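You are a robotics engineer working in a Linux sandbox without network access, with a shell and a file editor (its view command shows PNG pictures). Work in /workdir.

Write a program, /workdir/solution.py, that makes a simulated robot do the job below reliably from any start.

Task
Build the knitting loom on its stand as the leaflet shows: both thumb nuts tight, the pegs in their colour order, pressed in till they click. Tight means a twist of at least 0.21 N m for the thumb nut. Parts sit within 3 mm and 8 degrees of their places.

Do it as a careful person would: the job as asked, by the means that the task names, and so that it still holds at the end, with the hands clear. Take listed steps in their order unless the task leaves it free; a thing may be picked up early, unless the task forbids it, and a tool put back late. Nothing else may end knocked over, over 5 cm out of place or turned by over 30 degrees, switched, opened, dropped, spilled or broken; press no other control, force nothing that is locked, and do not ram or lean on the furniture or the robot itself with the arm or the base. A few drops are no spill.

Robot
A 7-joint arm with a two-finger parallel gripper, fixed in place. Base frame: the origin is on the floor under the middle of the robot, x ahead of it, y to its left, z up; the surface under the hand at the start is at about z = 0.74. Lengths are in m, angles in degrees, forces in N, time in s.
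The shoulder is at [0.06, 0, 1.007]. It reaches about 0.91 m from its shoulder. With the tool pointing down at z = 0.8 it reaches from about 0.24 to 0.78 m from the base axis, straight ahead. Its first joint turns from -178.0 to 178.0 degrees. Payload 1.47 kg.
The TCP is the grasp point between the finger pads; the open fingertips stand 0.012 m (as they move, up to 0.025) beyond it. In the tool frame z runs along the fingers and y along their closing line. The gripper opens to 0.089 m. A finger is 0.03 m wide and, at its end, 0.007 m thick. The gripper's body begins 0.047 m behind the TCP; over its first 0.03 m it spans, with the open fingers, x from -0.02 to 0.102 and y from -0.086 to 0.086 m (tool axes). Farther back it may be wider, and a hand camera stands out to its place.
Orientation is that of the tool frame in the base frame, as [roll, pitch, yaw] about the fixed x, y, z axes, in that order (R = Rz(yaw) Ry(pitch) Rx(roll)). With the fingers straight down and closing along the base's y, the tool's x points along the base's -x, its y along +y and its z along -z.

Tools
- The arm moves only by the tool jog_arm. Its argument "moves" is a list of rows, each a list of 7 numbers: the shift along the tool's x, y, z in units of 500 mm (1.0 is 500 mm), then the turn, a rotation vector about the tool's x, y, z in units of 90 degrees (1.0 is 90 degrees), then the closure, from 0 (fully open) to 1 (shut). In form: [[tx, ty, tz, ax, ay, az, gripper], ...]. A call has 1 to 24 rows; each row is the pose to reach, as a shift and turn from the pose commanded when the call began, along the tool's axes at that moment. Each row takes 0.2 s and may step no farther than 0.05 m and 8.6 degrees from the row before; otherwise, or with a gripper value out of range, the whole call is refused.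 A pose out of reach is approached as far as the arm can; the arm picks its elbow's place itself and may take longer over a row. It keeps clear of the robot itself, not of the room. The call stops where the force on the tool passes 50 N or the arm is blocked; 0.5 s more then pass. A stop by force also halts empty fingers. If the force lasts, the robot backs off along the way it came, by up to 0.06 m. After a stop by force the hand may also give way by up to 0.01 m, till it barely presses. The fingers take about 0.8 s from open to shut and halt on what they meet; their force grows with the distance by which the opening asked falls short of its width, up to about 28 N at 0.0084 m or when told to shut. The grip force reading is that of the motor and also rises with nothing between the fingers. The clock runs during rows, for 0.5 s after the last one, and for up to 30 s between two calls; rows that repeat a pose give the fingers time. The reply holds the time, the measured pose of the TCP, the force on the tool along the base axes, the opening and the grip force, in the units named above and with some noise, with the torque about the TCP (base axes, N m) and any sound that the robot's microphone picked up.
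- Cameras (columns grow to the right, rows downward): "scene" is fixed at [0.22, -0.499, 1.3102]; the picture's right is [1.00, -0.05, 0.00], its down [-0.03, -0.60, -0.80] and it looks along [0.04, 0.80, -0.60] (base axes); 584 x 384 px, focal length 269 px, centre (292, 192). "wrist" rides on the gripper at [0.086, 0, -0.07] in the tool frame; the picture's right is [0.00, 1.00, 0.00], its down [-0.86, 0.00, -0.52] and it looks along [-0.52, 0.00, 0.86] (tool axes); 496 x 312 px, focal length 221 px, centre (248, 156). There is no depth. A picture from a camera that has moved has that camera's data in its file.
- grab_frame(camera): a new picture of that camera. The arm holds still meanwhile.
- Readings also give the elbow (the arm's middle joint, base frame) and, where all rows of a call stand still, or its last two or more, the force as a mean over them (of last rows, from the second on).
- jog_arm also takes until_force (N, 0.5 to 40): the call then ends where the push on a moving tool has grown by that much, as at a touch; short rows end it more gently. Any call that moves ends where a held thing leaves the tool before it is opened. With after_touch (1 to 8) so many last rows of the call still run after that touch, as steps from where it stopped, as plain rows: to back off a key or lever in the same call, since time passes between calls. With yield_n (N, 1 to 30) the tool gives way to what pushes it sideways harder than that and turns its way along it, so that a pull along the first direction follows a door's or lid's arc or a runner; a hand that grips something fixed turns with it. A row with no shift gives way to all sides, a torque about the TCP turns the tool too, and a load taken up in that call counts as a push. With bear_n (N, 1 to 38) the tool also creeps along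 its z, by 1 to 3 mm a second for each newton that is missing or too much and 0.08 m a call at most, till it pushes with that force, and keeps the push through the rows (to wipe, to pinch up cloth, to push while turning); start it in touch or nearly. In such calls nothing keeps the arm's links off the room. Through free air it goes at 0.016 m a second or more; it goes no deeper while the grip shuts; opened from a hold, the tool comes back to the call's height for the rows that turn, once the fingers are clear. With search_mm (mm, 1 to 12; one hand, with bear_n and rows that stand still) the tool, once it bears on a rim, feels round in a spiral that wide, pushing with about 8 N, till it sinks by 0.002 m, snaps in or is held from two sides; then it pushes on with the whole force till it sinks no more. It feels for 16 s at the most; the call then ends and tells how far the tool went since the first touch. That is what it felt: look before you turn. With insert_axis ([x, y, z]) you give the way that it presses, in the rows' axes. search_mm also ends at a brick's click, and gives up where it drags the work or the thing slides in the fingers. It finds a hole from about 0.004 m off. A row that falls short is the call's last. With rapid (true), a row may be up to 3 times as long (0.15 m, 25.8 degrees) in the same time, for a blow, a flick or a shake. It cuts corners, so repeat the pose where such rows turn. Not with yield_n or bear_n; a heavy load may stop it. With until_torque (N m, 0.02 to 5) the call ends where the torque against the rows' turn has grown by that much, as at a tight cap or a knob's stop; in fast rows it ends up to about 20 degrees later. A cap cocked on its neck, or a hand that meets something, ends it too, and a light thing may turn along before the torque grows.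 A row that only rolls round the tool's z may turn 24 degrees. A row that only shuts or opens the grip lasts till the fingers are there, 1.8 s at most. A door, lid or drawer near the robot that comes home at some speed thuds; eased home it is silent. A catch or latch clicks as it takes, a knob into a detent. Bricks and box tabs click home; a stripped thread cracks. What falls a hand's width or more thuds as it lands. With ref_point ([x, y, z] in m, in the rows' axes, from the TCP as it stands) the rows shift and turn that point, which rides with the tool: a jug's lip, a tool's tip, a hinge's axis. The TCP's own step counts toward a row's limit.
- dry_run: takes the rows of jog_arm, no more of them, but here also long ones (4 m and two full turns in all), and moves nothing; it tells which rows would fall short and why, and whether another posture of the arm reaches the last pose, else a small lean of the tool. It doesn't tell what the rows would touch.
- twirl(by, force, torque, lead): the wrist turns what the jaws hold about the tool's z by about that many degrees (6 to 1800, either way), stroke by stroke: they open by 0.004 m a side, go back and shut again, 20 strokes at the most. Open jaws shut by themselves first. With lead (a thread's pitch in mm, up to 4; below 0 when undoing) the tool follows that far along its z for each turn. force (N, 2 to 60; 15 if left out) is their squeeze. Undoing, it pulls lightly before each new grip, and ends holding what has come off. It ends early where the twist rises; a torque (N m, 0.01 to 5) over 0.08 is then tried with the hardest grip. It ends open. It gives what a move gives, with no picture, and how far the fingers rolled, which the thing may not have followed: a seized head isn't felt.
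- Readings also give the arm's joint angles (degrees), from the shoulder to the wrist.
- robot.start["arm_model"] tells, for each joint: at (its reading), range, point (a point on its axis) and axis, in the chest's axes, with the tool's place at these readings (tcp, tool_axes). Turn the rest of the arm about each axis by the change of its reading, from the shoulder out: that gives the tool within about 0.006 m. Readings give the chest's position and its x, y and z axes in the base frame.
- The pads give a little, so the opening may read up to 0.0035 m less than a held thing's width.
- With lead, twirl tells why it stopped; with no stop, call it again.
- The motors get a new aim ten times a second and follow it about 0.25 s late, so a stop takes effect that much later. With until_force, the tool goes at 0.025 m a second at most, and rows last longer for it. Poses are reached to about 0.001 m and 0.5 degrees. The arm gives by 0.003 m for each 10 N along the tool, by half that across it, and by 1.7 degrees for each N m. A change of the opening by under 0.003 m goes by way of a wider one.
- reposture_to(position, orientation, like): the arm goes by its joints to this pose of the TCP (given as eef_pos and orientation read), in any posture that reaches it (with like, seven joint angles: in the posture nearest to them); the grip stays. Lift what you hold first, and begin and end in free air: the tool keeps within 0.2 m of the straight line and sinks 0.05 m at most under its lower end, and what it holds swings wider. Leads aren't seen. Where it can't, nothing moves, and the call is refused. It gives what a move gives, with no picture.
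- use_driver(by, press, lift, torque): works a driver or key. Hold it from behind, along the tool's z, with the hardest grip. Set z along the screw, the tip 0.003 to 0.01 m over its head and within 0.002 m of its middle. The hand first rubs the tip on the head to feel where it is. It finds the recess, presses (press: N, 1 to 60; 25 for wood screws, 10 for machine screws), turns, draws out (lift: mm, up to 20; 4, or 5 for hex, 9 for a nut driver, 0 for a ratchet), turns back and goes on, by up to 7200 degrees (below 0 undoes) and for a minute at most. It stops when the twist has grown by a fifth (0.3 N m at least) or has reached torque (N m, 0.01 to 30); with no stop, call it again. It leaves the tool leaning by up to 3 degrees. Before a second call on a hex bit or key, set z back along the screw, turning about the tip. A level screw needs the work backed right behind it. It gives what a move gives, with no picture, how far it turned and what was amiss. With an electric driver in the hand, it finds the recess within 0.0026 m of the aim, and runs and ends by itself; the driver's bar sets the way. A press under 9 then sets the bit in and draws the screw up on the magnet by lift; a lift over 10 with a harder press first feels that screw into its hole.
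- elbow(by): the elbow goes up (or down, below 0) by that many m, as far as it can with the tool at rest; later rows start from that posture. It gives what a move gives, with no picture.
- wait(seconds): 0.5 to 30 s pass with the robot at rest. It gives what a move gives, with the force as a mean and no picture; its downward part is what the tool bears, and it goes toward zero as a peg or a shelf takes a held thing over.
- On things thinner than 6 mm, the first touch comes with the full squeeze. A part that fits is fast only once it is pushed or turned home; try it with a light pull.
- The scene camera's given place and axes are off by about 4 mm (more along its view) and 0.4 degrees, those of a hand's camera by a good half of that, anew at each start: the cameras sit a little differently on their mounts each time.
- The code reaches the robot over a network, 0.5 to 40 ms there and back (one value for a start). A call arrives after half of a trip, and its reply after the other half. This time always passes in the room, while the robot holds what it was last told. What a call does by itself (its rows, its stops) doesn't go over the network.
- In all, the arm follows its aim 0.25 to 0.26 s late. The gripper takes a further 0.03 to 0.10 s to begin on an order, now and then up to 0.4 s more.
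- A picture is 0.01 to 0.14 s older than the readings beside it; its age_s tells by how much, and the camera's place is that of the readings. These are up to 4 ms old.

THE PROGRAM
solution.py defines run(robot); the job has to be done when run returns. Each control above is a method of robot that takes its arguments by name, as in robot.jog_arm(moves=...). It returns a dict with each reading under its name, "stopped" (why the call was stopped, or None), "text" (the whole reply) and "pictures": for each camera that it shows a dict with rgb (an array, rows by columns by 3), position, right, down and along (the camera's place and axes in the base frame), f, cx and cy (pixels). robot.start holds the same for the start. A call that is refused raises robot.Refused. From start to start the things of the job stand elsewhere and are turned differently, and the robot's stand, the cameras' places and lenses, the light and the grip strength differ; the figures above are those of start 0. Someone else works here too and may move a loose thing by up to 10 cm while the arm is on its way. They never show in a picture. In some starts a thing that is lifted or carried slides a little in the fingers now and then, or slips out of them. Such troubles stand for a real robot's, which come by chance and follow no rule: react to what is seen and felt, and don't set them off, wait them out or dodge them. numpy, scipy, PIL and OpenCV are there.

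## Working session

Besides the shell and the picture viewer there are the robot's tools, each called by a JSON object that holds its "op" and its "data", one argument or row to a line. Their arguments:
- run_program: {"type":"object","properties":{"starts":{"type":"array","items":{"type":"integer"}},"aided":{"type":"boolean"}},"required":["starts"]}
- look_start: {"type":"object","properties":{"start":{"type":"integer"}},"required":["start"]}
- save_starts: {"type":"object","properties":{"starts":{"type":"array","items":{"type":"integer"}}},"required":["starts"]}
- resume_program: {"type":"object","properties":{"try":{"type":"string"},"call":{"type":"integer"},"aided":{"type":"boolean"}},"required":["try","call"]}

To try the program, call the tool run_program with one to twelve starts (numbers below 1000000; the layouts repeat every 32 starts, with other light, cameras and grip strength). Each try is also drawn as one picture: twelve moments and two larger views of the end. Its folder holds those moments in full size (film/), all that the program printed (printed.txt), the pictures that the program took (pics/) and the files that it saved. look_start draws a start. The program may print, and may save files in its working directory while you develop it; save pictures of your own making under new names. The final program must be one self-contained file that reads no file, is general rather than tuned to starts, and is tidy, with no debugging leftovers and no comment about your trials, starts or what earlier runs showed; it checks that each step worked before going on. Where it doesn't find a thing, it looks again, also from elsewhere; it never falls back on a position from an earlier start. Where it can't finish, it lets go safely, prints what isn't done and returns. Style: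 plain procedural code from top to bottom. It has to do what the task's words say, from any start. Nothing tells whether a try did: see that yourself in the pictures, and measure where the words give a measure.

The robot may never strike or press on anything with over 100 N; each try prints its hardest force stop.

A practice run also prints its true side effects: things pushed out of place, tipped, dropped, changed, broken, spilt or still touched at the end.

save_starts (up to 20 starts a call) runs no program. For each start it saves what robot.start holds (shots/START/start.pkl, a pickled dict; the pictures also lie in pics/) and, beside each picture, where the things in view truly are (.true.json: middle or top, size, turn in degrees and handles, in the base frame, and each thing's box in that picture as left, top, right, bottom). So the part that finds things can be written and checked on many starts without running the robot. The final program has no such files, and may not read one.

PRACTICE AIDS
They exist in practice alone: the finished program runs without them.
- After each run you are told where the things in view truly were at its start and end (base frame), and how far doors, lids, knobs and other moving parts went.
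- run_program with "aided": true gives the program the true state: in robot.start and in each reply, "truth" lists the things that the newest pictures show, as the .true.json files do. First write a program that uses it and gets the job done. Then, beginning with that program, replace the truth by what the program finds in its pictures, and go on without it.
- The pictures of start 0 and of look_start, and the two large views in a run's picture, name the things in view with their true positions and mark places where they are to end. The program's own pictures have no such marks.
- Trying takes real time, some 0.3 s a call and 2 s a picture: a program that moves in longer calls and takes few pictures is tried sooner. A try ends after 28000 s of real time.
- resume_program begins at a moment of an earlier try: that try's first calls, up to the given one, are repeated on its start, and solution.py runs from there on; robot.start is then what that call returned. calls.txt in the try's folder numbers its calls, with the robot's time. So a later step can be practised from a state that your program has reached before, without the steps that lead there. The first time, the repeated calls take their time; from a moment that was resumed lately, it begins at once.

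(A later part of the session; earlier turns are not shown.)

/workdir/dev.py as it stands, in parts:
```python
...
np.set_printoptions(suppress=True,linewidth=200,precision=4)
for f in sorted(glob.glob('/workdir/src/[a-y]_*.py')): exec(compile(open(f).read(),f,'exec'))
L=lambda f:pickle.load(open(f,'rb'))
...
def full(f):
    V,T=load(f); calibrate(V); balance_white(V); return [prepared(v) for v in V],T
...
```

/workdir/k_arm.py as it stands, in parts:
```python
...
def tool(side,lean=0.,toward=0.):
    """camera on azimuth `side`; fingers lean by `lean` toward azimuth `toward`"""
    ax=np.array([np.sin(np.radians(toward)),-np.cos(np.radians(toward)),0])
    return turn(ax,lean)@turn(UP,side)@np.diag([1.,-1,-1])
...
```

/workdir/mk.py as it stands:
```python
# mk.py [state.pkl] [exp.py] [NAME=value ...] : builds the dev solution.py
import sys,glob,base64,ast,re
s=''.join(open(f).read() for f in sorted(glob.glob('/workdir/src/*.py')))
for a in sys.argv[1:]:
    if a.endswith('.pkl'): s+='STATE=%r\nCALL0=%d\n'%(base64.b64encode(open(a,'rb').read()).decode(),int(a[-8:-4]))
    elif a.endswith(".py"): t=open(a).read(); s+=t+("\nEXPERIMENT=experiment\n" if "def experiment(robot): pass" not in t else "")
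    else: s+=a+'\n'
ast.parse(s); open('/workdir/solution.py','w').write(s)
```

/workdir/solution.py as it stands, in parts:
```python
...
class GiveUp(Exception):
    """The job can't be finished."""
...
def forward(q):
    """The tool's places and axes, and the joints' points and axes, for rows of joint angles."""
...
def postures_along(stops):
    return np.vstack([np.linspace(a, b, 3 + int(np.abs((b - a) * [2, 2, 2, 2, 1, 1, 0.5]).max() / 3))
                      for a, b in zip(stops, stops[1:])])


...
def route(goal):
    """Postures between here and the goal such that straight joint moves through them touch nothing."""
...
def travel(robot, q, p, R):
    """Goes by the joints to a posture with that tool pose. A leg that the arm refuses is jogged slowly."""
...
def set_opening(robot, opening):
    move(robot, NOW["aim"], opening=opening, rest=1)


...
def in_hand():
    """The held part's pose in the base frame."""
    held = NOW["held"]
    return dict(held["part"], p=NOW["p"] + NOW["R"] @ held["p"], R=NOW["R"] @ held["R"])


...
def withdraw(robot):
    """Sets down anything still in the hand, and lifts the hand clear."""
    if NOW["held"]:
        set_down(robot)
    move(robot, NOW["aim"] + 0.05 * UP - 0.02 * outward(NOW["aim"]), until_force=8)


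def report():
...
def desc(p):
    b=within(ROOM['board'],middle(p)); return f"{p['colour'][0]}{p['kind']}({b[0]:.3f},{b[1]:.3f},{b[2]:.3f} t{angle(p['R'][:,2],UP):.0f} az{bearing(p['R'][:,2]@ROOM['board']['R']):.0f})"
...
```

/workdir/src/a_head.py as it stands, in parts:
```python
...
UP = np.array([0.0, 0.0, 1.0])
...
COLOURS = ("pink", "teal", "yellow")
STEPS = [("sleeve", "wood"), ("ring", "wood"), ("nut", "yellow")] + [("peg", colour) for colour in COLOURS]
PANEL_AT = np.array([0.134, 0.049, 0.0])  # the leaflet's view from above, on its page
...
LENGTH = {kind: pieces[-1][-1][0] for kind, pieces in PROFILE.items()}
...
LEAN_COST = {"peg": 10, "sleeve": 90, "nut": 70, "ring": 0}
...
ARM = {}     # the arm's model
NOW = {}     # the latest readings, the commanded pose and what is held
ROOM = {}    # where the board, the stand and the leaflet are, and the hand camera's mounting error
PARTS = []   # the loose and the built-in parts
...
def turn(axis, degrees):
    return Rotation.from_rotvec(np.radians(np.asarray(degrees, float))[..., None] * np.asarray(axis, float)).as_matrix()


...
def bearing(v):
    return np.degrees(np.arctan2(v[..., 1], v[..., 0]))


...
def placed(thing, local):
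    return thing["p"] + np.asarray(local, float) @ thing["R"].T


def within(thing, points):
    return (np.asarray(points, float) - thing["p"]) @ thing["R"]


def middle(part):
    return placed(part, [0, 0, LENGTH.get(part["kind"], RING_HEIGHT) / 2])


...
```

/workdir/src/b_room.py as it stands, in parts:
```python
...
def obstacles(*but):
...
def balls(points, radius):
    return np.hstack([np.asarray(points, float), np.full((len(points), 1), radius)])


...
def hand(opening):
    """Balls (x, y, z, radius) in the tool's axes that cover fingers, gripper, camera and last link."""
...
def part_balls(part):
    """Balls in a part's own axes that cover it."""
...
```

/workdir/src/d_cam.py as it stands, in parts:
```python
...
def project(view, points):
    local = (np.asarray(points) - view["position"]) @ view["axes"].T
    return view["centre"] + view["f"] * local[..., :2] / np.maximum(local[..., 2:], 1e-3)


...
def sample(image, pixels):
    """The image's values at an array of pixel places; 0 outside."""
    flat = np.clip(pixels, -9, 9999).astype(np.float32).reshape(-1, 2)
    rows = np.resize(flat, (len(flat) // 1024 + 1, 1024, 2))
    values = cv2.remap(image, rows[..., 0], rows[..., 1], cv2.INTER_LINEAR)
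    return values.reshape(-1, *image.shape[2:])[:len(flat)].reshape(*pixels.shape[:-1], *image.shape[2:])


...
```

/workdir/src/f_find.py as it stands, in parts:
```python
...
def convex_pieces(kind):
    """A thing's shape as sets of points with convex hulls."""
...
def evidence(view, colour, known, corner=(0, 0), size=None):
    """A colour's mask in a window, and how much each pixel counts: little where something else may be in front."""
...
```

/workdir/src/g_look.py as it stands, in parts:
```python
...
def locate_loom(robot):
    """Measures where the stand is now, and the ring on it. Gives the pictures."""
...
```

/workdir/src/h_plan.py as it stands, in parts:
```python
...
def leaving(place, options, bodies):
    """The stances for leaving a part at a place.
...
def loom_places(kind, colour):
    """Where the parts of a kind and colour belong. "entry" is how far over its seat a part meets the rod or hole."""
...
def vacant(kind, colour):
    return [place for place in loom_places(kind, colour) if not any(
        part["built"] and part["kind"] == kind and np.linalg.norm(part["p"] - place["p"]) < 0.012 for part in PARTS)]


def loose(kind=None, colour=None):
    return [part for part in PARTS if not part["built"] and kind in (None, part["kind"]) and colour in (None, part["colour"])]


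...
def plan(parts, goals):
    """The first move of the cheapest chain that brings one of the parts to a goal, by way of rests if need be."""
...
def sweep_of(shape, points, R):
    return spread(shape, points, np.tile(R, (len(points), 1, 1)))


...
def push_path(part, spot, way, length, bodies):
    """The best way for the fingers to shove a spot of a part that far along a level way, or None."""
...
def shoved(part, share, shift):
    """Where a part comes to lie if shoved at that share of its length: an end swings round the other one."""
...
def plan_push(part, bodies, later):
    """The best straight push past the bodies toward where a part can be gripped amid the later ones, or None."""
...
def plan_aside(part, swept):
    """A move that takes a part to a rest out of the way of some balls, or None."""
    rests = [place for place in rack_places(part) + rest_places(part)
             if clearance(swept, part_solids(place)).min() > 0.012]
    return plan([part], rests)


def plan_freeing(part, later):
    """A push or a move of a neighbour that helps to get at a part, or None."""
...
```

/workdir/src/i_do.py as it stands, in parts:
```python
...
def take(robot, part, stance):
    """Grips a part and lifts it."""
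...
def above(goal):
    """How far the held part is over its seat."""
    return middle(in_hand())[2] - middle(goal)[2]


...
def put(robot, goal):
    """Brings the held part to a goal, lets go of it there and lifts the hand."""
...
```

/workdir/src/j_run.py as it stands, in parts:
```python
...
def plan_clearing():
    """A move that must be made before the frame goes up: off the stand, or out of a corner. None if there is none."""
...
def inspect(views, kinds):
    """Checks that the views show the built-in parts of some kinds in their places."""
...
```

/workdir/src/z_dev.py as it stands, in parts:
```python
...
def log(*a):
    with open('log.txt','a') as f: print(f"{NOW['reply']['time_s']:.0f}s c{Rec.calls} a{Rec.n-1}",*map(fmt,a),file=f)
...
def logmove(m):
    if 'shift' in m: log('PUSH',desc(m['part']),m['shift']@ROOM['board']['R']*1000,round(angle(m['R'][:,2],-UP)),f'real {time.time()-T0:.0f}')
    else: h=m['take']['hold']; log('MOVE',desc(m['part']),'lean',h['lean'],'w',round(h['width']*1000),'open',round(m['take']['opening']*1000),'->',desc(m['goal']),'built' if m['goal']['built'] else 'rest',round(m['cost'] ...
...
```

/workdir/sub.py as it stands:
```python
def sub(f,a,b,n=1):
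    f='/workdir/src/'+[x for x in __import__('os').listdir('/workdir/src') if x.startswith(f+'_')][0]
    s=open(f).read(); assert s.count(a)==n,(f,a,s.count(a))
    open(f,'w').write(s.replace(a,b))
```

```bash
cd /workdir && cat > final.py <<'E'
# final.py [out] : builds the final solution.py
import sys,glob,ast,re,collections
s=''.join(open(f).read() for f in sorted(glob.glob('/workdir/src/[a-y]_*.py')))
out=[]
for l in s.split('\n'):
    if '#dev' in l:
        rest=l.split('#dev')[1].strip()
        if rest: out.append(re.match(' *',l).group(0)+rest)
    else: out.append(l.rstrip())
s=re.sub(r'\n{4,}','\n\n\n','\n'.join(out)).rstrip()+'\n'
t=ast.parse(s); open(sys.argv[1] if len(sys.argv)>1 else '/workdir/solution.py','w').write(s)
loads=collections.Counter(n.id for n in ast.walk(t) if isinstance(n,ast.Name) and isinstance(n.ctx,ast.Load))
import builtins
top=set()
for n in t.body:
    names=[n.name] if isinstance(n,(ast.FunctionDef,ast.ClassDef)) else [x.id for x in ast.walk(n) if isinstance(x,ast.Name) and isinstance(x.ctx,ast.Store)] if isinstance(n,ast.Assign) else [(a.asname or a.name) for a in n.names] if isinstance(n,(ast.Import,ast.ImportFrom)) else []
    top|=set(names)
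    for k in names:
        if not loads[k] and k!='run': print('unused',k)
for f in t.body:
    if isinstance(f,ast.FunctionDef):
        st={x.id for x in ast.walk(f) if isinstance(x,ast.Name) and isinstance(x.ctx,ast.Store)}|{a.arg for x in ast.walk(f) if isinstance(x,ast.arguments) for a in x.args+([x.vararg] if x.vararg else [])+([x.kwarg] if x.kwarg else [])}|{x.name for x in ast.walk(f) if isinstance(x,(ast.FunctionDef,ast.ExceptHandler)) and x is not f and x.name}
        ld={x.id for x in ast.walk(f) if isinstance(x,ast.Name) and isinstance(x.ctx,ast.Load)}
        if st-ld-{'_'}: print('unused local',f.name,st-ld-{'_'})
        if ld-st-top-set(dir(builtins)): print('UNDEFINED',f.name,ld-st-top-set(dir(builtins)))
        if st&top: print('shadows',f.name,st&top)
for k,l in enumerate(s.split('\n')):
    if len(l)>120: print('long',k+1,len(l),l.strip()[:60])
print(s.count('\n'),'lines')
E
python3 final.py tmp/final.py
```

```text
shadows unit {'v'}
shadows bearing {'v'}
shadows part_solids {'side'}
shadows furniture {'v', 'side'}
shadows clearance {'side'}
shadows near_edge {'v'}
shadows find_stand_roughly {'i'}
shadows page_at {'v'}
shadows aim_camera {'side'}
shadows find_holes {'i'}
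shadows convex_pieces {'v', 'kind', 'side'}
shadows evidence {'colour'}
shadows guess_pose {'kind', 'colour'}
shadows likely_points {'i'}
shadows colour_layers {'colour'}
shadows missing {'kind', 'colour'}
shadows part_near {'kind', 'colour'}
shadows find_parts {'colour'}
shadows read_leaflet {'colour', 'plan'}
shadows find_board {'swing'}
shadows sweep {'side'}
shadows locate_loom {'side'}
shadows pad_point {'lean', 'side'}
shadows holds {'lean', 'kind', 'side'}
shadows stances {'i'}
shadows loom_places {'kind', 'colour'}
shadows vacant {'kind', 'colour'}
shadows loose {'kind', 'colour'}
unused local place_costs {'row'}
shadows plan {'i', 'kind'}
shadows first_touch {'side'}
shadows plan_push {'push'}
shadows plan_freeing {'push', 'move'}
shadows press_home {'lean'}
shadows plan_clearing {'move'}
shadows plan_step {'kind', 'colour', 'move'}
shadows advance {'kind', 'colour', 'move'}
shadows report {'kind', 'colour'}
long 255 125 low, high = ((group[..., :3] + side * (group[..., 3:] + enou
long 523 122 mask = cv2.morphologyEx(cv2.morphologyEx(mask, cv2.MORPH_CLO
long 829 150 worth = sample(view["open"], project(view, middle(thing) + 0
long 832 121 return [(view, low, size, *evidence(view, thing["colour"], k
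long 973 121 layer = np.dstack([view["masks"][colour] * weight * (1 - 0.6
long 981 123 return [kind for kind, count in kit.items() if sum(p["kind"]
long 1102 128 panel = {"kind": "panel", "colour": "brown", "p": placed(pag
long 1103 129 views = [view for view in views if sample(view["open"], proj
long 1432 121 ring = next((part for part in PARTS if part["kind"] == "ring
long 1448 126 return [part for part in PARTS if not part["built"] and kind
long 1471 129 bodies = [body for body in obstacles(NOW["held"] and part) i
long 1618 125 yaws = np.r_[bearing(ROOM["board"]["R"][:, 0]) + np.arange(0
long 1635 124 ends = done == 1 or push_path(shoved(part, share, shift), sp
long 1654 129 swept = sweep_of(hand(round(stance["opening"], 3)), stance["
long 1747 126 view = dict(view, position=within(tool, view["position"]), a
long 1830 121 free = move(robot, NOW["aim"] - np.clip(above(goal) - rest +
long 1932 128 options = [{"p": tip - (LENGTH["peg"] + lift) * R[:, 2], "R"
long 2017 130 move = plan_aside(part, balls([stand["p"]], 0.01)[None]) or 
2126 lines
```

```bash
cd /workdir && cp -r src old/src_ctx9_start && python3 - <<'E'
from sub import sub
sub('b','''        low, high = ((group[..., :3] + side * (group[..., 3:] + enough)).T.astype(np.float32, order="C") for side in (-1, 1))
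''','''        centres, reach = group[..., :3], group[..., 3:] + enough
        low, high = ((centres + side * reach).T.astype(np.float32, order="C") for side in (-1, 1))
''')
sub('d','''        mask = cv2.morphologyEx(cv2.morphologyEx(mask, cv2.MORPH_CLOSE, np.ones((3, 3))), cv2.MORPH_OPEN, np.ones((7, 7)))
''','''        mask = cv2.morphologyEx(mask, cv2.MORPH_CLOSE, np.ones((3, 3)))
        mask = cv2.morphologyEx(mask, cv2.MORPH_OPEN, np.ones((7, 7)))
''')
sub('f','''    found = []
    for view in views:
        pixels = project(view, placed(thing, np.vstack(convex_pieces(thing["kind"]))))
''','''    found, pieces = [], convex_pieces(thing["kind"])
    core = middle(thing) + 0.6 * (placed(thing, pieces[0]) - middle(thing))
    for view in views:
        pixels = project(view, placed(thing, np.vstack(pieces)))
''')
sub('f','''            worth = sample(view["open"], project(view, middle(thing) + 0.6 * (placed(thing, convex_pieces(thing["kind"])[0]) - middle(thing)))).mean()
''','''            worth = sample(view["open"], project(view, core)).mean()
''')
sub('f','''    return [(view, low, size, *evidence(view, thing["colour"], known, low, size)) for _, view, low, size in found[:most]]
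''','''    return [(view, low, size, *evidence(view, thing["colour"], known, low, size))
            for _, view, low, size in found[:most]]
''')
sub('f','''        layer = np.dstack([view["masks"][colour] * weight * (1 - 0.6 * printed), view["open"] * np.maximum(weight, 0.5)])
''','''        unexplained = view["masks"][colour] * weight * (1 - 0.6 * printed)
        layer = np.dstack([unexplained, view["open"] * np.maximum(weight, 0.5)])
''')
sub('f','''    return [kind for kind, count in kit.items() if sum(p["kind"] == kind and p["colour"] == colour for p in PARTS) < count]
''','''    known = [part["kind"] for part in PARTS if part["colour"] == colour]
    return [kind for kind, count in kit.items() if known.count(kind) < count]
''')
sub('f','''    panel = {"kind": "panel", "colour": "brown", "p": placed(page, PANEL_AT) + shifts[(inner - outer).argmax()], "R": page["R"]}
    views = [view for view in views if sample(view["open"], project(view, placed(panel, convex_pieces("panel")[0]))).min() > 0.5]
''','''    centre = placed(page, PANEL_AT) + shifts[(inner - outer).argmax()]
    panel = {"kind": "panel", "colour": "brown", "p": centre, "R": page["R"]}
    outline = placed(panel, convex_pieces("panel")[0])
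    views = [view for view in views if sample(view["open"], project(view, outline)).min() > 0.5]
''')
sub('f','''    plan = np.full(12, "yellow")
''','''    colours = np.full(12, "yellow")
''')
sub('f','''        plan[order[:4]] = colour
    ROOM.update(plan=plan.tolist(), page''','''        colours[order[:4]] = colour
    ROOM.update(plan=colours.tolist(), page''')
sub('g','''    for swing in (None, 0, -35, 35):
        if swing is not None:
            p = ARM["points"][0] + turn(UP, swing) @ (0.33 * facing + 0.12 * UP)
            move(robot, p, turn(UP, swing) @ axes, rest=2)
''','''    for aside in (None, 0, -35, 35):
        if aside is not None:
            p = ARM["points"][0] + turn(UP, aside) @ (0.33 * facing + 0.12 * UP)
            move(robot, p, turn(UP, aside) @ axes, rest=2)
''')
sub('h','''        ring = next((part for part in PARTS if part["kind"] == "ring" and part["built"]), loom_places("ring", "wood")[0])
''','''        ring = ([part for part in PARTS if part["kind"] == "ring" and part["built"]] or loom_places("ring", "wood"))[0]
''')
sub('h','''    return [part for part in PARTS if not part["built"] and kind in (None, part["kind"]) and colour in (None, part["colour"])]
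''','''    return [part for part in PARTS
            if not part["built"] and kind in (None, part["kind"]) and colour in (None, part["colour"])]
''')
sub('h','''    bodies = [body for body in obstacles(NOW["held"] and part) if body["p"][2] + body["half"][2] > ROOM["board"]["p"][2] + 0.015]
''','''    bodies = [body for body in obstacles(NOW["held"] and part)
              if body["p"][2] + body["half"][2] > ROOM["board"]["p"][2] + 0.015]
''')
sub('h','''    yaws = np.r_[bearing(ROOM["board"]["R"][:, 0]) + np.arange(0, 360, 45), bearing(part["R"][:, 2]) + np.arange(0, 360, 90)]
''','''    yaws = np.r_[bearing(ROOM["board"]["R"][:, 0]) + np.arange(0, 360, 45),
                 bearing(part["R"][:, 2]) + np.arange(0, 360, 90)]
''')
sub('h','''            for done in (1, 0.6, 0.3) if first else ():
                whole = lengths[min(first + 1, free.sum() - 1)]
                push, shift = push_path(part, spot, way, done * whole, bodies), done * whole * way
                if push:
                    push["after"] = shoved(part, share, shift) #dev
                    ends = done == 1 or push_path(shoved(part, share, shift), spot + shift, way, (1 - done) * whole, bodies)
                    pushes.append(dict(push, cost=push["cost"] + 200 * (1 - done) + (0 if ends else 300)))
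                    break
        if pushes:
            return min(pushes, key=lambda push: push["cost"])
''','''            if first is None:
                continue
            whole = lengths[min(first + 1, free.sum() - 1)]
            for done in (1, 0.6, 0.3):
                shove, shift = push_path(part, spot, way, done * whole, bodies), done * whole * way
                if shove:
                    after = shoved(part, share, shift)
                    shove["after"] = after #dev
                    ends = done == 1 or push_path(after, spot + shift, way, (1 - done) * whole, bodies)
                    shoves.append(dict(shove, cost=shove["cost"] + 200 * (1 - done) + (0 if ends else 300)))
                    break
        if shoves:
            return min(shoves, key=lambda shove: shove["cost"])
    return None
''')
sub('h','''    slim, pushes = part_balls''','''    slim, shoves = part_balls''')
sub('h','''                    "swept": sweep_of(shape, p[best] + stops @ [shift[best], entry[best]], R[best])}
''','''                    "swept": sweep_of(shape, p[best] + stops @ [shift[best], entry[best]], R[best])}
    return None
''')
sub('h','''        swept = sweep_of(hand(round(stance["opening"], 3)), stance["p"] + np.outer([0, 0.2, 0.5, 1], stance["way"]), stance["R"])
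    else:
        push = plan_push(part, obstacles(part), later)
        if push:
            return push
        push = plan_push(part, fixed, later)
        if push is None:
            return None
        shares = np.linspace(0, 1, len(push["swept"]))
        lane = sweep_of(part_balls(part), part["p"] + np.outer(shares, push["shift"]), part["R"])
        swept = np.concatenate([push["swept"], lane], 1)
''','''        way_in = stance["p"] + np.outer([0, 0.2, 0.5, 1], stance["way"])
        swept = sweep_of(hand(round(stance["opening"], 3)), way_in, stance["R"])
    else:
        shove = plan_push(part, obstacles(part), later)
        if shove:
            return shove
        shove = plan_push(part, fixed, later)
        if shove is None:
            return None
        shares = np.linspace(0, 1, len(shove["swept"]))
        lane = sweep_of(part_balls(part), part["p"] + np.outer(shares, shove["shift"]), part["R"])
        swept = np.concatenate([shove["swept"], lane], 1)
''')
sub('h','''        move = gap < 0.01 and (plan_aside(others[k], swept) or plan_push(others[k], obstacles(others[k]), later))
        if move:
            return move
''','''        action = gap < 0.01 and (plan_aside(others[k], swept) or plan_push(others[k], obstacles(others[k]), later))
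        if action:
            return action
    return None
''')
sub('h','''    for place, row in zip(places, costs):
        row += [stance["cost"] for stance in leaving(place, options, obstacles())]
        if place["built"]:
            row += [LEAN_COST[place["kind"]] if hold["lean"] else 0 for hold in options]
        elif place["R"][2, 2] < 0.5:
            row += 30
''','''    for k, place in enumerate(places):
        costs[k] = [stance["cost"] for stance in leaving(place, options, obstacles())]
        if place["built"]:
            costs[k] += [LEAN_COST[place["kind"]] if hold["lean"] else 0 for hold in options]
        elif place["R"][2, 2] < 0.5:
            costs[k] += 30
''')
sub('i','''    view = dict(view, position=within(tool, view["position"]), axes=view["axes"] @ tool["R"], open=np.ones_like(view["open"]))
''','''    view = dict(view, position=within(tool, view["position"]), axes=view["axes"] @ tool["R"],
                open=np.ones_like(view["open"]))
''')
sub('i','''        free = move(robot, NOW["aim"] - np.clip(above(goal) - rest + 0.003, 0.002, 0.01) * UP, step=0.001, until_force=4)
''','''        depth = np.clip(above(goal) - rest + 0.003, 0.002, 0.01)
        free = move(robot, NOW["aim"] - depth * UP, step=0.001, until_force=4)
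''')
sub('i','''    options = [{"p": tip - (LENGTH["peg"] + lift) * R[:, 2], "R": R, "width": 0, "span": 0, "lean": lean} for lean, R in leaned]
''','''    options = [{"p": tip - (LENGTH["peg"] + lift) * R[:, 2], "R": R, "width": 0, "span": 0, "lean": lean}
               for lean, R in leaned]
''')
sub('j','''        move = plan_aside(part, balls([stand["p"]], 0.01)[None]) or plan_freeing(part, obstacles(*loose()) if on_stand else later)
        if move:
            return move


def plan_step(kind, colour):
    parts = loose(kind, colour)
    move = plan(parts, vacant(kind, colour))
    for part in parts:
        move = move or plan_freeing(part, obstacles(*loose()))
    return move
''','''        action = (plan_aside(part, balls([stand["p"]], 0.01)[None])
                  or plan_freeing(part, obstacles(*loose()) if on_stand else later))
        if action:
            return action
    return None


def plan_step(kind, colour):
    """The next move or push that a step of the leaflet needs, or None."""
    parts = loose(kind, colour)
    action = plan(parts, vacant(kind, colour))
    for part in parts:
        action = action or plan_freeing(part, obstacles(*loose()))
    return action
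''')
sub('j','''    move = plan_clearing() if len(vacant(*STEPS[0])) == 2 else None
    if move is None and (kind != "peg" or len(vacant("peg", COLOURS[0])) == 4):
        inspect(locate_loom(robot), ("sleeve", "ring"))
    move = move or plan_step(kind, colour)
    if move is None:
''','''    action = plan_clearing() if len(vacant(*STEPS[0])) == 2 else None
    if action is None and (kind != "peg" or len(vacant("peg", COLOURS[0])) == 4):
        inspect(locate_loom(robot), ("sleeve", "ring"))
    action = action or plan_step(kind, colour)
    if action is None:
''')
sub('j','''    logmove(move) #dev
    NOW.update(known=len(PARTS), target=middle(move["part"]))
    if "shift" in move:
        push(robot, move)
    else:
        take(robot, move["part"], move["take"])
        put(robot, move["goal"])
''','''    logmove(action) #dev
    NOW.update(known=len(PARTS), target=middle(action["part"]))
    if "shift" in action:
        push(robot, action)
    else:
        take(robot, action["part"], action["take"])
        put(robot, action["goal"])
''')
sub('j','''        except Trouble as trouble:
            log("TROUBLE"''','''        except (Trouble, robot.Refused) as trouble:
            log("TROUBLE"''')
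E
python3 final.py tmp/final.py | grep -v "^shadows"
```

```text
2150 lines
```

```bash
cd /workdir && python3 - <<'E'
from sub import sub
sub('j','''        report()
    withdraw(robot)
''','''        report()
    finally:
        withdraw(robot)
''')
E
cat > e5.py <<'E'
def experiment(robot): pass
_approach=approach; RNG=[]; DROPS=[0]
def approach(robot,stance):
    if not RNG: RNG.append(np.random.default_rng(int(abs(robot.start['pictures']['scene']['position'][0])*1e4+robot.start['pictures']['wrist']['f']*100)))
    rng=RNG[0]
    if NOW['held'] and NOW['held']['part']['kind']=='peg' and not vacant('nut','yellow') and np.linalg.norm((stance['p']-ROOM['stand']['p'])[:2])<0.1 and stance['p'][2]>0.84 and DROPS[0]<5 and rng.random()<0.45:
        DROPS[0]+=1
        path=postures_along([NOW['q'],*route(stance['q'])]); q=path[min(int(rng.uniform(0.55,1.1)*len(path)),len(path)-1)]
        p,R=forward(q[None])[:2]; travel(robot,q,p[0],R[0])
        log('INJECT',desc(in_hand())); set_opening(robot,0.03); set_opening(robot,0.0)
    _approach(robot,stance)
_plan_step=plan_step; NOWAY=[0]
def plan_step(kind,colour):
    t=time.time(); a=_plan_step(kind,colour); NOWAY[0]=0 if a else NOWAY[0]+1
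    if not a: log('NOWAY',*[desc(p) for p in loose(kind,colour)],f'{time.time()-t:.0f}s')
    if NOWAY[0]>=2: raise GiveUp('dev no way')
    return a
E
python3 mk.py e5.py MAXREAL=4500 MAXTROUBLE=14; tail -c 1500 solution.py | head -20
```

```text
,P,N=pickle.loads(base64.b64decode(STATE)); ARM.update(A); ROOM.update(R_); PARTS[:]=P; NOW.update(N); note(robot.start,(NOW['aim'],NOW['aim axes'])); Rec.calls=CALL0
    if EXPERIMENT:
        EXPERIMENT(robot); raise GiveUp('experiment over')
def limits(troubles):
    if time.time()-T0>MAXREAL: raise GiveUp('dev time limit')
    if troubles>MAXTROUBLE: raise GiveUp('dev trouble limit')
def experiment(robot): pass
_approach=approach; RNG=[]; DROPS=[0]
def approach(robot,stance):
    if not RNG: RNG.append(np.random.default_rng(int(abs(robot.start['pictures']['scene']['position'][0])*1e4+robot.start['pictures']['wrist']['f']*100)))
    rng=RNG[0]
    if NOW['held'] and NOW['held']['part']['kind']=='peg' and not vacant('nut','yellow') and np.linalg.norm((stance['p']-ROOM['stand']['p'])[:2])<0.1 and stance['p'][2]>0.84 and DROPS[0]<5 and rng.random()<0.45:
        DROPS[0]+=1
        path=postures_along([NOW['q'],*route(stance['q'])]); q=path[min(int(rng.uniform(0.55,1.1)*len(path)),len(path)-1)]
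        p,R=forward(q[None])[:2]; travel(robot,q,p[0],R[0])
        log('INJECT',desc(in_hand())); set_opening(robot,0.03); set_opening(robot,0.0)
    _approach(robot,stance)
_plan_step=plan_step; NOWAY=[0]
def plan_step(kind,colour):
    t=time.time(); a=_plan_step(kind,colour); NOWAY[0]=0 if a else NOWAY[0]+1
```

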